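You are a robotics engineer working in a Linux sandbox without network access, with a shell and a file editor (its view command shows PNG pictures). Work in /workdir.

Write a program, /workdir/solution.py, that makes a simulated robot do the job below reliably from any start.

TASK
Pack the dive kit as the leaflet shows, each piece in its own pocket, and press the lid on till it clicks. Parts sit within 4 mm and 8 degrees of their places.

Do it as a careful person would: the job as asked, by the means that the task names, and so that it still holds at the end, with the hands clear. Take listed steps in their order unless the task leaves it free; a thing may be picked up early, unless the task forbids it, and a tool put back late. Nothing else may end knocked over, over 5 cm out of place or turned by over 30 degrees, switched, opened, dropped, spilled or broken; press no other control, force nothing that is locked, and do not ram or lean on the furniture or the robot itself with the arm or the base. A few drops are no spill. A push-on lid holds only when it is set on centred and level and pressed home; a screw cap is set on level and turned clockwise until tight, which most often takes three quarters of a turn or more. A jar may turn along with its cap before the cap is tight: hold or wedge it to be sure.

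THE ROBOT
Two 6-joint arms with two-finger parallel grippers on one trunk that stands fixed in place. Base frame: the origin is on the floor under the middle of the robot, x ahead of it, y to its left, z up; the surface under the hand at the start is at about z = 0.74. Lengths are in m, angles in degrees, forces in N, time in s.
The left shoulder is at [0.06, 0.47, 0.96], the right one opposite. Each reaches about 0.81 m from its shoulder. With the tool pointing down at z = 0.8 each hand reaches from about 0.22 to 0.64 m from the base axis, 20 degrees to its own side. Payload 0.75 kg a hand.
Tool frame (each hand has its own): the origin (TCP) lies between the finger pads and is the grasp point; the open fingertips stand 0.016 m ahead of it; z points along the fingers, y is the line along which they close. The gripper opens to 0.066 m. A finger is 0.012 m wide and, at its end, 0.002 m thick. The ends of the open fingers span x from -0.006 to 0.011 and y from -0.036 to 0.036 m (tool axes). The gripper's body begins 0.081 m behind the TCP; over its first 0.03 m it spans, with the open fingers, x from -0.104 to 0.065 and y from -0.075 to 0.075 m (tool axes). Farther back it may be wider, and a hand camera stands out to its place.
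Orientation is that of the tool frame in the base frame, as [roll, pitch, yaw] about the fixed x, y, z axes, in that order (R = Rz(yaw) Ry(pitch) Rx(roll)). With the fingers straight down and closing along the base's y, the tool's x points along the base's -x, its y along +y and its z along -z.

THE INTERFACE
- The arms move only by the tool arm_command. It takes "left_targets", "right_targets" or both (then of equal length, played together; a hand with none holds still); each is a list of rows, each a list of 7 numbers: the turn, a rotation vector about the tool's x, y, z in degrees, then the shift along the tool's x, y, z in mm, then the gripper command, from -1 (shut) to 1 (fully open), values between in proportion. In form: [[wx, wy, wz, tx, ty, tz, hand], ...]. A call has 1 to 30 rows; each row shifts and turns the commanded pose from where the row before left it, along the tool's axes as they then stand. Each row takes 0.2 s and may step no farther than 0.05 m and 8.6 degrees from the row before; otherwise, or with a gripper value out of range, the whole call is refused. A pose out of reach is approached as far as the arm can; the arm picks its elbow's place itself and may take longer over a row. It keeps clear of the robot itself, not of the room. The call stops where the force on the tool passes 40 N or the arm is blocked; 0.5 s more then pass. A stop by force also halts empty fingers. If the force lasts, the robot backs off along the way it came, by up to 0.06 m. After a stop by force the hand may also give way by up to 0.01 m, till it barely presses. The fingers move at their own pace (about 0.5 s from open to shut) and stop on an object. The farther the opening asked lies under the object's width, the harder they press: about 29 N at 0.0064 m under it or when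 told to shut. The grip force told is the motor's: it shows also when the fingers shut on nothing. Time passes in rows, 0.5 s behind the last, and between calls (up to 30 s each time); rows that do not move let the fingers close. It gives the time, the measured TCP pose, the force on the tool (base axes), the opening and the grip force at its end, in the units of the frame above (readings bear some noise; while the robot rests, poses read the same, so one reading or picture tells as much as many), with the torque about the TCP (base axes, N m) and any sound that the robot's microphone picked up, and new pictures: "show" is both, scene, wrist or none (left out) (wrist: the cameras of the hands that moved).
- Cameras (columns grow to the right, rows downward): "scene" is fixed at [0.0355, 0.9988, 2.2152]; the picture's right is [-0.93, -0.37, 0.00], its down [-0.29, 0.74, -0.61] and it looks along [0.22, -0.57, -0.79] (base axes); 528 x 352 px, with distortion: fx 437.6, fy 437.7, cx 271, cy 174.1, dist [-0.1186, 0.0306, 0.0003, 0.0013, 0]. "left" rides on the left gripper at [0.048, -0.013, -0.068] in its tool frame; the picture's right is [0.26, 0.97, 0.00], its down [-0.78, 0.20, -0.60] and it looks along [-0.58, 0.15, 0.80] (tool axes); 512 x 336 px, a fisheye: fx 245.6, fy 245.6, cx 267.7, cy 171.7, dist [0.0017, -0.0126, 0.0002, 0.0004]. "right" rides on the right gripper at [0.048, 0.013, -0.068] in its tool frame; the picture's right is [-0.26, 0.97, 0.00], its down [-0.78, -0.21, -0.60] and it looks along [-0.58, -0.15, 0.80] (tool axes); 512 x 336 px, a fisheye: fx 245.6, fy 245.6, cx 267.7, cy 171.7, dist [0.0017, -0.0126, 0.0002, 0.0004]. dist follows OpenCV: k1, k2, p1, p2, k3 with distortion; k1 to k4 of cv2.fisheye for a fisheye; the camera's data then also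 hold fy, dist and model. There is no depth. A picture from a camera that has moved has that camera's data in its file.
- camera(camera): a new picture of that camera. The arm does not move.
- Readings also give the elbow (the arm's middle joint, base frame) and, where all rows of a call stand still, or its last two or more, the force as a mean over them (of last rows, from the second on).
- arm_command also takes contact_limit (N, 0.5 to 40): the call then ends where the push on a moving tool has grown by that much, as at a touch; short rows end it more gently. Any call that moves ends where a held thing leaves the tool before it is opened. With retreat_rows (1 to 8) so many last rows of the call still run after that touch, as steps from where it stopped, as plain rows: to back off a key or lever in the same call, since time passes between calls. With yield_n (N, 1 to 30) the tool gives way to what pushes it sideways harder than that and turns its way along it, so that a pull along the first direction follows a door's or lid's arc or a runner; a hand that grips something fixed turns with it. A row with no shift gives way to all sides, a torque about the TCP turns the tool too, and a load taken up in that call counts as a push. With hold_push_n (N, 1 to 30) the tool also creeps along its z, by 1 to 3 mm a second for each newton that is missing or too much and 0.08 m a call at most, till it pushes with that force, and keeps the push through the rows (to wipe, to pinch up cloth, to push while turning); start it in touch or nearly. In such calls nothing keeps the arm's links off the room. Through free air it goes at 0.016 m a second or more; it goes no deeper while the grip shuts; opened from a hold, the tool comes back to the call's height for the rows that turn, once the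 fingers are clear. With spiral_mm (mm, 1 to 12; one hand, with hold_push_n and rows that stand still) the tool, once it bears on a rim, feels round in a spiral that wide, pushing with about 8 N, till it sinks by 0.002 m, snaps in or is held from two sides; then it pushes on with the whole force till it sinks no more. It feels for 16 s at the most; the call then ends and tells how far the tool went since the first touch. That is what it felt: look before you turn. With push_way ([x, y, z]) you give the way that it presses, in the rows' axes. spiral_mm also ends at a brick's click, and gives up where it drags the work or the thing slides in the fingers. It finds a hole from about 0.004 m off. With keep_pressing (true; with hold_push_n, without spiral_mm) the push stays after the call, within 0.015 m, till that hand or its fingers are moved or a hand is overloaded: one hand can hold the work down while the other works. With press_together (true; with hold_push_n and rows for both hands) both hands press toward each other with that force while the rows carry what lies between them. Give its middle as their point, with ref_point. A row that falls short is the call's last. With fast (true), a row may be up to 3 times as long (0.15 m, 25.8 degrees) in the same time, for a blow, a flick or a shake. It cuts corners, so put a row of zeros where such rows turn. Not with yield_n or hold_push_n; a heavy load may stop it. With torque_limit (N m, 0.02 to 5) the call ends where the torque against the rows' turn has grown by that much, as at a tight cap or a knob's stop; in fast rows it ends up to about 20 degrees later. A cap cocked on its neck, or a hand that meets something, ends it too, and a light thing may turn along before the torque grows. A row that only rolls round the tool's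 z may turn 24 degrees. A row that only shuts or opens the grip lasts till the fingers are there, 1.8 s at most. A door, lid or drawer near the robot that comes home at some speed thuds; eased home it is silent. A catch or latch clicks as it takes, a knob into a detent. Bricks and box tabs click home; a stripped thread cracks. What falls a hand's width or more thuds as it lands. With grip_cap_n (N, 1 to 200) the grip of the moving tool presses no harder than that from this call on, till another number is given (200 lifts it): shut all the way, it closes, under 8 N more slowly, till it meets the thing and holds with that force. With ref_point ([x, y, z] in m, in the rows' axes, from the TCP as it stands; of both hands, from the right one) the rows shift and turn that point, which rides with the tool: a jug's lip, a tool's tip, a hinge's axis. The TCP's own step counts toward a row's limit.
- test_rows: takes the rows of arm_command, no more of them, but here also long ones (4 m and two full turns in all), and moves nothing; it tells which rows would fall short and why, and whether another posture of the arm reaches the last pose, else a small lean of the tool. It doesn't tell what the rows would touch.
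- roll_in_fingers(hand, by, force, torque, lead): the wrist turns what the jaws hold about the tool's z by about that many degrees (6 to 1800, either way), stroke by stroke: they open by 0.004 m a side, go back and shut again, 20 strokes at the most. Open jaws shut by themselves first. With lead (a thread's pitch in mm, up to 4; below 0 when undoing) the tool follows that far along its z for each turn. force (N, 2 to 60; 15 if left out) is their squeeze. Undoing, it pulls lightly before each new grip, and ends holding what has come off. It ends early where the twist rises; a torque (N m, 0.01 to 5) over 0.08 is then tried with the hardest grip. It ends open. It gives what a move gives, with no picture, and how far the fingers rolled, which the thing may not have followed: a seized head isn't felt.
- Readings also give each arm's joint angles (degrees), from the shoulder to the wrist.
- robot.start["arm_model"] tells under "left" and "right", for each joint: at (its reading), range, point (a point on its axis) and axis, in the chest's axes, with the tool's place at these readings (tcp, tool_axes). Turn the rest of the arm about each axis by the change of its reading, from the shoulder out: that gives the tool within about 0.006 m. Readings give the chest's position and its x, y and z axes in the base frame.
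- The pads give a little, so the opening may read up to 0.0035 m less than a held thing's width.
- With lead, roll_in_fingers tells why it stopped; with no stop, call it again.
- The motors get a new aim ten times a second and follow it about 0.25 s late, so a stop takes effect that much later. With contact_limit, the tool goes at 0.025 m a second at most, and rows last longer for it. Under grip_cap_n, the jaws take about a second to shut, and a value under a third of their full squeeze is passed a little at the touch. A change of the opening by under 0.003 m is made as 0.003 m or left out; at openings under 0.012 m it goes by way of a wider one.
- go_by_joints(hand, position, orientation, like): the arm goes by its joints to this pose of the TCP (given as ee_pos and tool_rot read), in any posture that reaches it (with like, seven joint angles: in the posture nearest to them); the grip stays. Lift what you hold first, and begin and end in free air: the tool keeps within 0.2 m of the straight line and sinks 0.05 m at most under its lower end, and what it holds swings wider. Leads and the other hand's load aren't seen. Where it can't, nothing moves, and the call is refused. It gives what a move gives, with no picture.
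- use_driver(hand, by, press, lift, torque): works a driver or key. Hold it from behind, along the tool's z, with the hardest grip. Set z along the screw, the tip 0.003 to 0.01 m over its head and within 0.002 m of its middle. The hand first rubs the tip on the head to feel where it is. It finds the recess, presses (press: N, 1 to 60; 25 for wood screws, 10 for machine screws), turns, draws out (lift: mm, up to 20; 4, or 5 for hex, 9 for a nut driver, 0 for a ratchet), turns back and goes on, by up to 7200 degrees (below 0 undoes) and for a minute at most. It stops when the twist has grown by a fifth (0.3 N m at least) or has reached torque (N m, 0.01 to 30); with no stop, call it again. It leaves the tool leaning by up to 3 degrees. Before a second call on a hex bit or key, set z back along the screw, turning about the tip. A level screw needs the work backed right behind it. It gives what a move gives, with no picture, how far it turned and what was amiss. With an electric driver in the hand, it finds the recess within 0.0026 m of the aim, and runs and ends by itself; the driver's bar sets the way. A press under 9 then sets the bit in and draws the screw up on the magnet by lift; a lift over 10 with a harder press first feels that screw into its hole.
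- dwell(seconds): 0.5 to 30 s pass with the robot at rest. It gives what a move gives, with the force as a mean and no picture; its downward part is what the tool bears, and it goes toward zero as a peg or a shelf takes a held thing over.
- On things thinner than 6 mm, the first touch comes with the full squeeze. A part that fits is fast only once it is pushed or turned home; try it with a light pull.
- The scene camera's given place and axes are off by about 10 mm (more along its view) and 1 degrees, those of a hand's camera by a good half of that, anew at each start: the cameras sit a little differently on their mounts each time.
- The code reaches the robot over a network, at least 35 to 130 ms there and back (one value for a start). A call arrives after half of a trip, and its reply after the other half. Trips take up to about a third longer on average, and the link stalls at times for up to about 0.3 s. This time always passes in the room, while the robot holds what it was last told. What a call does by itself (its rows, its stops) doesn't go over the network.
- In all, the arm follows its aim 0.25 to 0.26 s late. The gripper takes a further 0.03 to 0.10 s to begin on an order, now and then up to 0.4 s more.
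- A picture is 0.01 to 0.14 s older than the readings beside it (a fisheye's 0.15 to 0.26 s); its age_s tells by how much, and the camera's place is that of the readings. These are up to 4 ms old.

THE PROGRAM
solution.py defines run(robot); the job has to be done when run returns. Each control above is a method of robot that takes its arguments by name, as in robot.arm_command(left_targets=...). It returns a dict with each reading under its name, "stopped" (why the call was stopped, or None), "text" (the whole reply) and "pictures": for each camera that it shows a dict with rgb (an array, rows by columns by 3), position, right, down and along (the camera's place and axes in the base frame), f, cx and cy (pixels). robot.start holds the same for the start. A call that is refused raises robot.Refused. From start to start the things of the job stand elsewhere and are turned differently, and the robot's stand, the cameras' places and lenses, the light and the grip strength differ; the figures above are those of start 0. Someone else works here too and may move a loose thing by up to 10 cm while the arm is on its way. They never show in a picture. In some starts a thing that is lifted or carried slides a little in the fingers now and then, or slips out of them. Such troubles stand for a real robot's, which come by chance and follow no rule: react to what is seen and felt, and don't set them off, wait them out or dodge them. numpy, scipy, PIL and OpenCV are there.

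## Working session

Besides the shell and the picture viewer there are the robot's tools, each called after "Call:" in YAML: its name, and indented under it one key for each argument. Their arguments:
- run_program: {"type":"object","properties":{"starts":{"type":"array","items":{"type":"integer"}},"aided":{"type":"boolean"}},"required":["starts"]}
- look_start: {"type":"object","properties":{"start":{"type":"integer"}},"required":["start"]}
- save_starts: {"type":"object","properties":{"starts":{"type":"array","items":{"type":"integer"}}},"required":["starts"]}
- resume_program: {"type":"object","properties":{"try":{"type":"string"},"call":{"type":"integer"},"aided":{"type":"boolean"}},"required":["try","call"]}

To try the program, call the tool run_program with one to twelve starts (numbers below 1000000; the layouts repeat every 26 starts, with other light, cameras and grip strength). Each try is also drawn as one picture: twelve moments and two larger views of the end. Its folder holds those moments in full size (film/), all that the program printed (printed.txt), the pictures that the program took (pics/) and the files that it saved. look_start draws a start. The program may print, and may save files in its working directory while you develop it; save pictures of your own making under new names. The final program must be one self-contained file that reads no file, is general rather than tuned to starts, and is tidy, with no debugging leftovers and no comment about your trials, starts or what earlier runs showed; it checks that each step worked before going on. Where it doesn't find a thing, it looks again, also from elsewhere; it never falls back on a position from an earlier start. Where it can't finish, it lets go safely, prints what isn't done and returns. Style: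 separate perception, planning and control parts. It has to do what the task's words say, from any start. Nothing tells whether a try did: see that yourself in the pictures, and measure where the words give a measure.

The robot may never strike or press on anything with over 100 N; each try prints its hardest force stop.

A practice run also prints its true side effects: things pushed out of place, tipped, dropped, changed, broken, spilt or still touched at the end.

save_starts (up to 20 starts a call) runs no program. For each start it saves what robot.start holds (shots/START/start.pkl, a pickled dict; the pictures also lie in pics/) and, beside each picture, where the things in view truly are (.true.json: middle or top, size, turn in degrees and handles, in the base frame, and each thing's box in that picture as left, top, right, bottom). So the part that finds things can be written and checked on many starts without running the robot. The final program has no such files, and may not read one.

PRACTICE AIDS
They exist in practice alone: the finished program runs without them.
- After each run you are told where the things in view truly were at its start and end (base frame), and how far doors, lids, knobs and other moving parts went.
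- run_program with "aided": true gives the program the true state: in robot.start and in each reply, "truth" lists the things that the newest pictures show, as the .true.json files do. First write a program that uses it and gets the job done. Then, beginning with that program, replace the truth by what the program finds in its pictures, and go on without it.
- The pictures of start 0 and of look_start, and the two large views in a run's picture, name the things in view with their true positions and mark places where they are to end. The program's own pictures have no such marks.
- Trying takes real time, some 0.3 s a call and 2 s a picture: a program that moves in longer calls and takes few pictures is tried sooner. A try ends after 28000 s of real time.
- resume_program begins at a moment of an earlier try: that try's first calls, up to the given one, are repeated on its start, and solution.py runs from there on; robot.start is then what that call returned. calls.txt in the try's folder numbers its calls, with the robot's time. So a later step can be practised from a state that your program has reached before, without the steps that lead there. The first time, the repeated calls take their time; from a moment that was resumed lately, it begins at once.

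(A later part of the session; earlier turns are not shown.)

View /workdir/view/a.png

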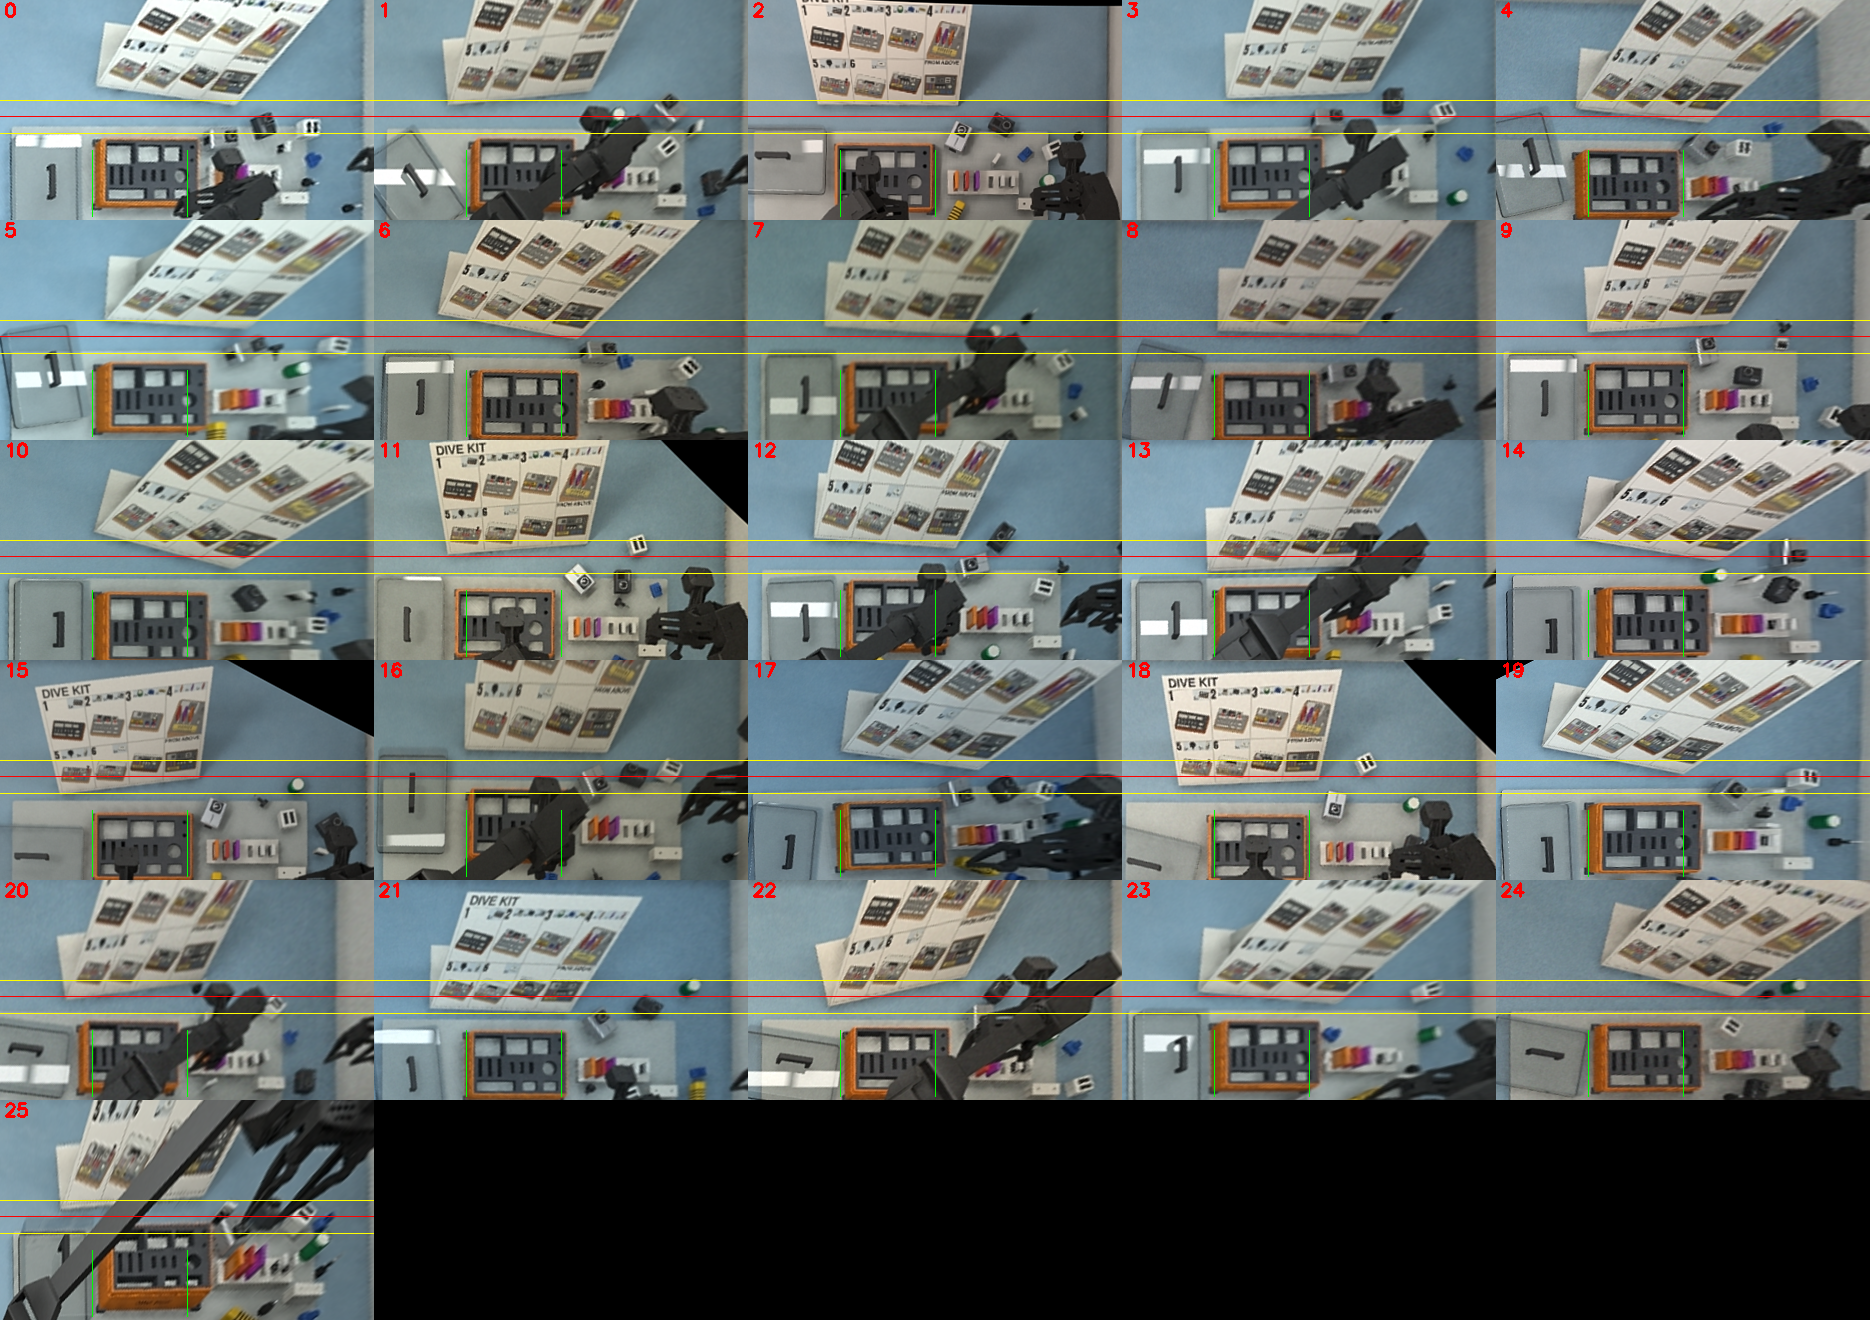

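```bash
cd /workdir; wc -l src/*.py dev/*.py | tail -40; cat src/00_head.py src/10_geometry.py src/20_shapes.py src/22_gripper.py
```

```text
    19 dev/e4.py
    30 dev/e5.py
    44 dev/e6.py
    17 dev/e7.py
    10 dev/e8.py
    32 dev/e9.py
    22 dev/ecommon.py
    41 dev/errm.py
    10 dev/fing0.py
    45 dev/fing1.py
    40 dev/fing2.py
    32 dev/kin.py
    36 dev/lib.py
    14 dev/mkviews.py
    15 dev/mont.py
    53 dev/plansim.py
    19 dev/plot.py
    14 dev/rec.py
    73 dev/shapefit.py
    28 dev/t1.py
     4 dev/t10.py
    15 dev/t11.py
     8 dev/t12.py
    26 dev/t13.py
    23 dev/t14.py
    11 dev/t15.py
    10 dev/t16.py
    18 dev/t17.py
     7 dev/t18.py
     7 dev/t19.py
    28 dev/t2.py
    15 dev/t20.py
    10 dev/t3.py
    13 dev/t4.py
    15 dev/t5.py
    23 dev/t6.py
     9 dev/t7.py
    13 dev/t8.py
    16 dev/t9.py
  2846 total
"""Pack the dive kit as the leaflet shows and press the lid on.

Lengths are in mm and angles in degrees; a pose is a 4 x 4 matrix. The file has
five parts: geometry, models of the things, perception, planning and control,
followed by the job itself.
"""
import itertools
from dataclasses import dataclass, field

import cv2
import numpy as np
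from scipy.optimize import least_squares
from scipy.spatial import ConvexHull
from scipy.spatial.transform import Rotation


# ======================================================================
# Geometry
# ======================================================================

X_AXIS, Y_AXIS, Z_AXIS = np.eye(3)


def norm(v):
    return np.linalg.norm(v, axis=-1)


def unit(v):
    return v / (norm(v)[..., None] + 1e-12)


def dot(a, b):
    return (a * b).sum(-1)


def ramp(x, low, high):
    """0 at low, 1 at high and constant beyond."""
    return np.clip((x - low) / (high - low), 0.0, 1.0)


def wrap(angle):
    return (angle + 180.0) % 360.0 - 180.0


def pose(position=(0, 0, 0), turn=(0, 0, 0)):
    """Poses from positions and rotation vectors; both may be stacked."""
    position, turn = np.asarray(position, float), np.asarray(turn, float)
    stack = np.broadcast_shapes(position.shape, turn.shape)[:-1]
    rotation = Rotation.from_rotvec(turn.reshape(-1, 3), degrees=True).as_matrix()
    result = np.zeros(stack + (4, 4))
    result[..., :3, :3] = rotation.reshape(turn.shape[:-1] + (3, 3))
    result[..., :3, 3] = position
    result[..., 3, 3] = 1.0
    return result


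def about(axis, angle):
    return pose(turn=np.multiply.outer(np.asarray(angle, float), axis))


def frame(x_axis, y_axis, position=(0, 0, 0)):
    result = pose(position)
    result[:3, :3] = np.column_stack([x_axis, y_axis, np.cross(x_axis, y_axis)])
    return result


def inverse(T):
    result = np.array(T)
    result[..., :3, :3] = np.swapaxes(T[..., :3, :3], -1, -2)
    result[..., :3, 3] = -np.einsum('...ji,...j->...i', T[..., :3, :3], T[..., :3, 3])
    return result


def carry(T, points):
    """Points given in the frame T (or in each of a stack of frames), seen from outside."""
    moved = np.asarray(points, float) @ np.swapaxes(T[..., :3, :3], -1, -2)
    return moved + (T[:3, 3] if T.ndim == 2 else T[..., None, :3, 3])


def nudge(T, twist):
    """Shift by twist[:3] and turn about the pose's own origin by twist[3:], in outer axes."""
    twist = np.asarray(twist, float)
    result = pose(turn=twist[..., 3:]) @ T
    result[..., :3, 3] = T[..., :3, 3] + twist[..., :3]
    return result


def raised(T, height):
    return pose((0, 0, height)) @ T


def twist_between(start, end):
    """The twist that nudges start to end."""
    turn = end[..., :3, :3] @ np.swapaxes(start[..., :3, :3], -1, -2)
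    vector = Rotation.from_matrix(turn.reshape(-1, 3, 3)).as_rotvec(degrees=True)
    return np.concatenate([end[..., :3, 3] - start[..., :3, 3],
                           vector.reshape(turn.shape[:-2] + (3,))], -1)


def gap(a, b):
    """Distance and angle between two poses."""
    twist = twist_between(a, b)
    return norm(twist[..., :3]), norm(twist[..., 3:])


def angle_between(a, b):
    return np.degrees(np.arccos(np.clip(dot(unit(a), unit(b)), -1.0, 1.0)))


def heading(v):
    return np.degrees(np.arctan2(v[..., 1], v[..., 0]))


def spread(*sigmas):
    """Information matrix of independent errors."""
    return np.diag(1.0 / np.square(np.array(sigmas, float)))


class Kinematics:
    """One arm: the ideal chain that the readings follow, and its calibrated true counterpart."""

    ELBOW = np.array([59.55, 0.0, 300.0])
    FOREARM, HAND = 300.0, 200.0
    LOWEST = np.array([-170.0, -60.0, 17.0, -125.0, 12.0, -170.0])
    HIGHEST = np.array([170.0, 68.5, 165.0, 125.0, 106.0, 170.0])

    def __init__(self, side):
        self.sign = 1.0 if side == 'right' else -1.0
        self.shoulder = np.array([60.0, -470.0 * self.sign, 960.0])
        self.axes = np.array([self.sign * Z_AXIS, Y_AXIS, Y_AXIS,
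                              self.sign * Z_AXIS, Y_AXIS, self.sign * Z_AXIS])
        self.links = pose([self.shoulder, (0, 0, 0), self.ELBOW,
                           (0, 0, self.FOREARM), (0, 0, 0), (0, 0, 0)])
        self.offsets = np.zeros(6)
        self.stand = np.eye(4)
        self.flange = np.eye(4)

    def chain(self, joints):
        """Ideal frames of the six joints and of the tool."""
        frames, current = [], np.eye(4)
        for index, (link, axis) in enumerate(zip(self.links, self.axes)):
            current = current @ link @ about(axis, joints[..., index])
            frames.append(current)
        return frames + [current @ pose((0, 0, self.HAND))]

    def ideal_tool(self, joints):
        return self.chain(joints)[-1]

    def ideal_joints(self, tool):
        """Elbow-up, wrist-down solution; NaN where the wrist is out of reach."""
        wrist = tool[..., :3, 3] - self.HAND * tool[..., :3, 2] - self.shoulder
        upper, crook = norm(self.ELBOW), np.arctan2(self.ELBOW[0], self.ELBOW[2])
        cosine = (dot(wrist, wrist) - upper ** 2 - self.FOREARM ** 2) / (2 * upper * self.FOREARM)
        bend = np.arccos(np.where(np.abs(cosine) <= 1.0, cosine, np.nan))
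        waist = np.arctan2(wrist[..., 1], wrist[..., 0])
        lift = (np.arctan2(norm(wrist[..., :2]), wrist[..., 2])
                - np.arctan2(self.FOREARM * np.sin(bend), upper + self.FOREARM * np.cos(bend)))
        pitch = lift + bend
        out = np.stack([np.cos(waist), np.sin(waist), 0 * waist], -1)
        cos, sin = np.cos(pitch)[..., None], np.sin(pitch)[..., None]
        forearm = np.stack([cos * out - sin * Z_AXIS, np.cross(Z_AXIS, out),
                            sin * out + cos * Z_AXIS], -2)
        hand = forearm @ tool[..., :3, :3]
        return np.degrees(np.stack([
            self.sign * waist, lift - crook, bend + crook,
            self.sign * np.arctan2(hand[..., 1, 2], hand[..., 0, 2]),
            np.arccos(np.clip(hand[..., 2, 2], -1.0, 1.0)),
            self.sign * np.arctan2(hand[..., 2, 1], -hand[..., 2, 0])], -1))

    def tool(self, joints):
        return self.stand @ self.ideal_tool(joints + self.offsets) @ self.flange

    def joints(self, tool):
        return self.ideal_joints(inverse(self.stand) @ tool @ inverse(self.flange)) - self.offsets

    def jacobian(self, joints):
        """Twist of the tool for one degree of each joint."""
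        frames = self.chain(joints + self.offsets)
        axes = np.array([T[:3, :3] @ axis for T, axis in zip(frames, self.axes)])
        levers = frames[-1][:3, 3] - np.array([T[:3, 3] for T in frames[:-1]])
        return np.vstack([np.radians(np.cross(axes, levers)).T, axes.T])

    def margin(self, joints):
        """Degrees left to the nearest joint limit; negative where out of reach."""
        room = np.minimum(joints - self.LOWEST, self.HIGHEST - joints).min(-1)
        return np.nan_to_num(room, nan=-99.0)


# ======================================================================
# Models: shapes
# ======================================================================

ANY, DARK, DIM, CLEAR, WHITE, SILVER, YELLOW, GREEN, BLUE, RED, PURPLE, ORANGE = range(12)
SAMPLE_STEP = 2.5


@dataclass
class Edges:
    """Points along a shape's edges, with the normals of the two faces that meet there."""
    point: np.ndarray
    tangent: np.ndarray
    left: np.ndarray
    right: np.ndarray
    inward: np.ndarray      # towards the tone of a painted edge; zero for the edge of a solid
    radius: np.ndarray
    tone: np.ndarray
    crisp: np.ndarray       # whether the edge also shows between two visible faces
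    floor: np.ndarray       # a pocket's floor edge: its mouth as x, y, half sizes and height
    owner: np.ndarray       # index of the edge's solid in its shape; -1 for a painted edge

    @staticmethod
    def along(start, end, left, right, tone, radius=0.0, inward=(0, 0, 0), crisp=False,
              floor=(0, 0, 0, 0, 0), step=SAMPLE_STEP):
        length = norm(end - start)
        count = int(length / step + 0.5) or int(length > 0.3 * step)
        share = (np.arange(count) + 0.5) / max(count, 1)
        shared = (unit(end - start), left, right, inward, radius, tone, crisp, floor, -1)
        return Edges(start + share[:, None] * (end - start),
                     *(np.repeat(np.array([value]), count, 0) for value in shared))

    @staticmethod
    def join(pieces):
        return Edges(*map(np.concatenate, zip(*(vars(piece).values() for piece in pieces))))

    def __getitem__(self, chosen):
        return Edges(*(values[chosen] for values in vars(self).values()))


class Solid:
    """A convex body: the hull of some corners, grown all round by a radius."""

    def __init__(self, corners, tone=ANY, radius=0.0):
        self.corners, self.tone, self.radius = np.array(corners, float), tone, radius
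        self.hull = ConvexHull(self.corners)
        planes = self.hull.equations
        planes = planes[np.unique(planes.round(5) + 0.0, axis=0, return_index=True)[1]]
        self.normals, self.offsets = planes[:, :3], radius - planes[:, 3]
        self.extent = norm(self.corners).max() + radius

    def edges(self, step=SAMPLE_STEP):
        normals, pieces = self.hull.equations[:, :3], []
        for face, neighbours in enumerate(self.hull.neighbors):
            for opposite, other in enumerate(neighbours):
                fold = angle_between(normals[face], normals[other])
                if other > face and fold > 1.0:
                    start, end = self.corners[np.delete(self.hull.simplices[face], opposite)]
                    pieces.append(Edges.along(
                        start, end, normals[face], normals[other], self.tone, self.radius,
                        crisp=fold > 50 and self.radius < 1.3, step=step))
        return Edges.join(pieces)

    def blocks(self, eye, points, margin):
        """Whether the sight lines from eye to the points pass through the body grown by margin."""
        room = self.offsets + margin - self.normals @ eye
        rate = (points - eye) @ self.normals.T
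        crossing = room / np.where(np.abs(rate) < 1e-9, 1e-9, rate)
        enter = np.where(rate < 0, crossing, 0.0).max(-1)
        leave = np.where(rate >= 0, crossing, 1.0).min(-1)
        return np.maximum(enter, 0.0) < np.minimum(leave, 1.0)

    def distance(self, points):
        """A lower bound of the distance from the body, negative inside."""
        return (points @ self.normals.T - self.offsets).max(-1)


def rectangle(width, depth, x=0.0, y=0.0, corner=0.0):
    """Outline, anticlockwise, optionally with round corners."""
    arc = np.radians(np.linspace(0, 90, 5) if corner else [45.0])
    outline = []
    for quarter, (sx, sy) in enumerate([(1, 1), (-1, 1), (-1, -1), (1, -1)]):
        turn = arc + quarter * np.pi / 2
        centre = (x + sx * (width / 2 - corner), y + sy * (depth / 2 - corner))
        outline.append(centre + corner * np.column_stack([np.cos(turn), np.sin(turn)]))
    return np.vstack(outline)


def circle(diameter, x=0.0, y=0.0, sides=24):
    turn = np.arange(sides) * 2 * np.pi / sides
    return (x, y) + diameter / 2 * np.column_stack([np.cos(turn), np.sin(turn)])


def at_height(outline, z):
    return np.column_stack([outline, np.full(len(outline), float(z))])


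def prism(outline, bottom, top, tone=ANY, radius=0.0):
    return Solid(np.vstack([at_height(outline, bottom + radius),
                            at_height(outline, top - radius)]), tone, radius)


def box(width, depth, bottom, top, tone=ANY, radius=0.0, x=0.0, y=0.0):
    return prism(rectangle(width - 2 * radius, depth - 2 * radius, x, y),
                 bottom, top, tone, radius)


def cylinder(diameter, bottom, top, tone=ANY, radius=0.0, x=0.0, y=0.0, sides=24):
    return prism(circle(diameter - 2 * radius, x, y, sides), bottom, top, tone, radius)


def painted(outline, z, tone, face=np.eye(4), outside=False, floor=(0, 0, 0, 0, 0),
            step=SAMPLE_STEP):
    """Border of a patch at height z of the frame face; the tone lies inside or outside it."""
    corners, normal = carry(face, at_height(outline, z)), face[:3, 2]
    side = -1.0 if outside else 1.0
    return Edges.join([
        Edges.along(start, end, normal, normal, tone, floor=floor, step=step,
                    inward=side * unit(np.cross(normal, end - start)))
        for start, end in zip(corners, np.roll(corners, -1, 0))])


@dataclass
class Contour:
    """The edges of a shape that show from one side, in the shape's frame."""
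    point: np.ndarray
    tangent: np.ndarray
    outward: np.ndarray     # across the edge and the sight line, away from the tone
    tone: np.ndarray
    certain: np.ndarray     # outlines and painted edges, as opposed to mere creases

    def __getitem__(self, chosen):
        return Contour(*(values[chosen] for values in vars(self).values()))


class Shape:
    """Convex solids with painted patches."""

    def __init__(self, solids, patches=(), step=SAMPLE_STEP):
        self.solids = solids
        pieces = [solid.edges(step) for solid in solids]
        for index, piece in enumerate(pieces):
            piece.owner[:] = index
        self.edges = Edges.join(pieces + list(patches))
        self.low = np.min([solid.corners.min(0) - solid.radius for solid in solids], 0)
        self.high = np.max([solid.corners.max(0) + solid.radius for solid in solids], 0)
        self.size = self.high - self.low
        self.extent = max(solid.extent for solid in solids)

    def blocks(self, eye, points, margin):
        return np.any([solid.blocks(eye, points, margin)
                       for solid in self.solids if solid.tone != CLEAR], 0)

    def distance(self, points):
        return np.min([solid.distance(points) for solid in self.solids], 0)

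    def bottom(self, placed):
        """Height of the lowest point at a pose or a stack of poses."""
        return np.min([carry(placed, solid.corners)[..., 2].min(-1) - solid.radius
                       for solid in self.solids], 0)

    def contour(self, eye):
        edges = self.edges
        sight = unit(eye - edges.point)
        facing = np.stack([dot(edges.left, sight), dot(edges.right, sight)])
        paint = edges.inward.any(1)
        outline = ~paint & (facing[0] * facing[1] <= 0)
        front = (facing.min(0) > 0.15) & (paint | edges.crisp)
        edges, sight, outline, paint = (values[outline | front]
                                        for values in (edges, sight, outline, paint))
        across = unit(np.cross(edges.tangent, sight))
        middle = unit(edges.left + edges.right)
        outward = across * np.sign(dot(across, np.where(paint[:, None], -edges.inward, middle)))[:, None]
        point = edges.point + edges.radius[:, None] * np.where(outline[:, None], outward, middle)
        covered = np.zeros(len(point), bool)
        for index, solid in enumerate(self.solids):
            foreign = (edges.owner != index) & (solid.tone != CLEAR)
            covered |= foreign & solid.blocks(eye, point + outline[:, None] * 0.5 * outward, -0.15)
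            alike = foreign & outline & (edges.tone == solid.tone)
            if alike.any():
                outline &= ~(alike & solid.blocks(eye, point + outward - 200 * sight, 0.0))
        sunk = edges.floor[:, 2] > 0
        if sunk.any():
            mouth, start = edges.floor[sunk], point[sunk]
            top = start + sight[sunk] * ((mouth[:, 4] - start[:, 2]) / sight[sunk, 2])[:, None]
            covered[sunk] = (np.abs(top[:, :2] - mouth[:, :2]) > mouth[:, 2:4] - 1.5).any(1)
        return Contour(point, edges.tangent, outward, edges.tone, outline | paint)[~covered]


# ======================================================================
# Models: the gripper (tool frame)
# ======================================================================

FULL_OPENING = 66.0
TIP = np.array([2.3, 0.0, 16.0])        # midway between the fingertips


def finger_section(z, outer_z=None):
    """Corners of the finger on the +y side, shut, where its inner face is at height z."""
    corners = []
    for level, start, slope in ((z, -0.15, 0.084), (z if outer_z is None else outer_z, 0.75, 0.412)):
        back = TIP[2] - level
        corners += [(x, start + slope * back, level) for x in (-2.7 - 0.32 * back, 7.35 + 0.22 * back)]
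    return corners


def both_fingers(corners, opening):
    return [(np.array(corners) + (0, opening / 2, 0)) * (1, side, 1) for side in (1, -1)]


def fingertips(opening):
    """The straight ends of the fingers, whose outlines tell where the camera sits."""
    wedge = finger_section(TIP[2]) + finger_section(-32.0)
    shape = Shape([Solid(corners, DARK) for corners in both_fingers(wedge, opening)], step=1.2)
    shape.edges.crisp[:] = False
    shape.edges = shape.edges[shape.edges.point[:, 2] > -14]
    return shape


def whole_fingers(opening):
    """All of the fingers that the hand's camera can see."""
    wedge = finger_section(TIP[2]) + finger_section(-90.0, -37.0)
    ring = [(x, y, z) for x, z in circle(21, 17, -49.5, sides=12) for y in (18, 25.5)]
    root = [(x, y, z) for x in (-25, 18.5) for y, z in ((12, -54), (27, -51), (6, -85), (26, -85))]
    return Shape([Solid(corners) for piece in (wedge, ring, root)
                  for corners in both_fingers(piece, opening)], step=20)


def gripper_balls(opening):
    """Centres and radii of balls that stand for the hand in collision checks."""
    balls = []
    for z in (16, 12, 7, 1, -6, -15, -25, -37):
        corners = np.array(finger_section(z))
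        if z < 5:
            corners = np.vstack([corners, (corners[::2] + corners[1::2]) / 2])
        balls += [(*point, 0.05 * (TIP[2] - z)) for point in np.vstack(both_fingers(corners, opening))]
    roots = [(17, 22, -50), (-16, 19, -55), (0, 19, -68)]
    balls += [(*point, 17) for point in np.vstack(both_fingers(roots, opening))]
    balls += [(x, y, -85, 20) for x in (-12, 12) for y in (-64, -32, 0, 32, 64)]
    balls += [(x, y, z, 20) for x, z in ((-50, -100), (-90, -107), (-100, -122)) for y in (-14, 14)]
    balls += [(50, y, -84, 19) for y in (-13, 13)]
    balls += [(0, 0, z, 42) for z in (-125, -165, -205)]
    balls = np.array(balls, float)
    return balls[:, :3], balls[:, 3]
```

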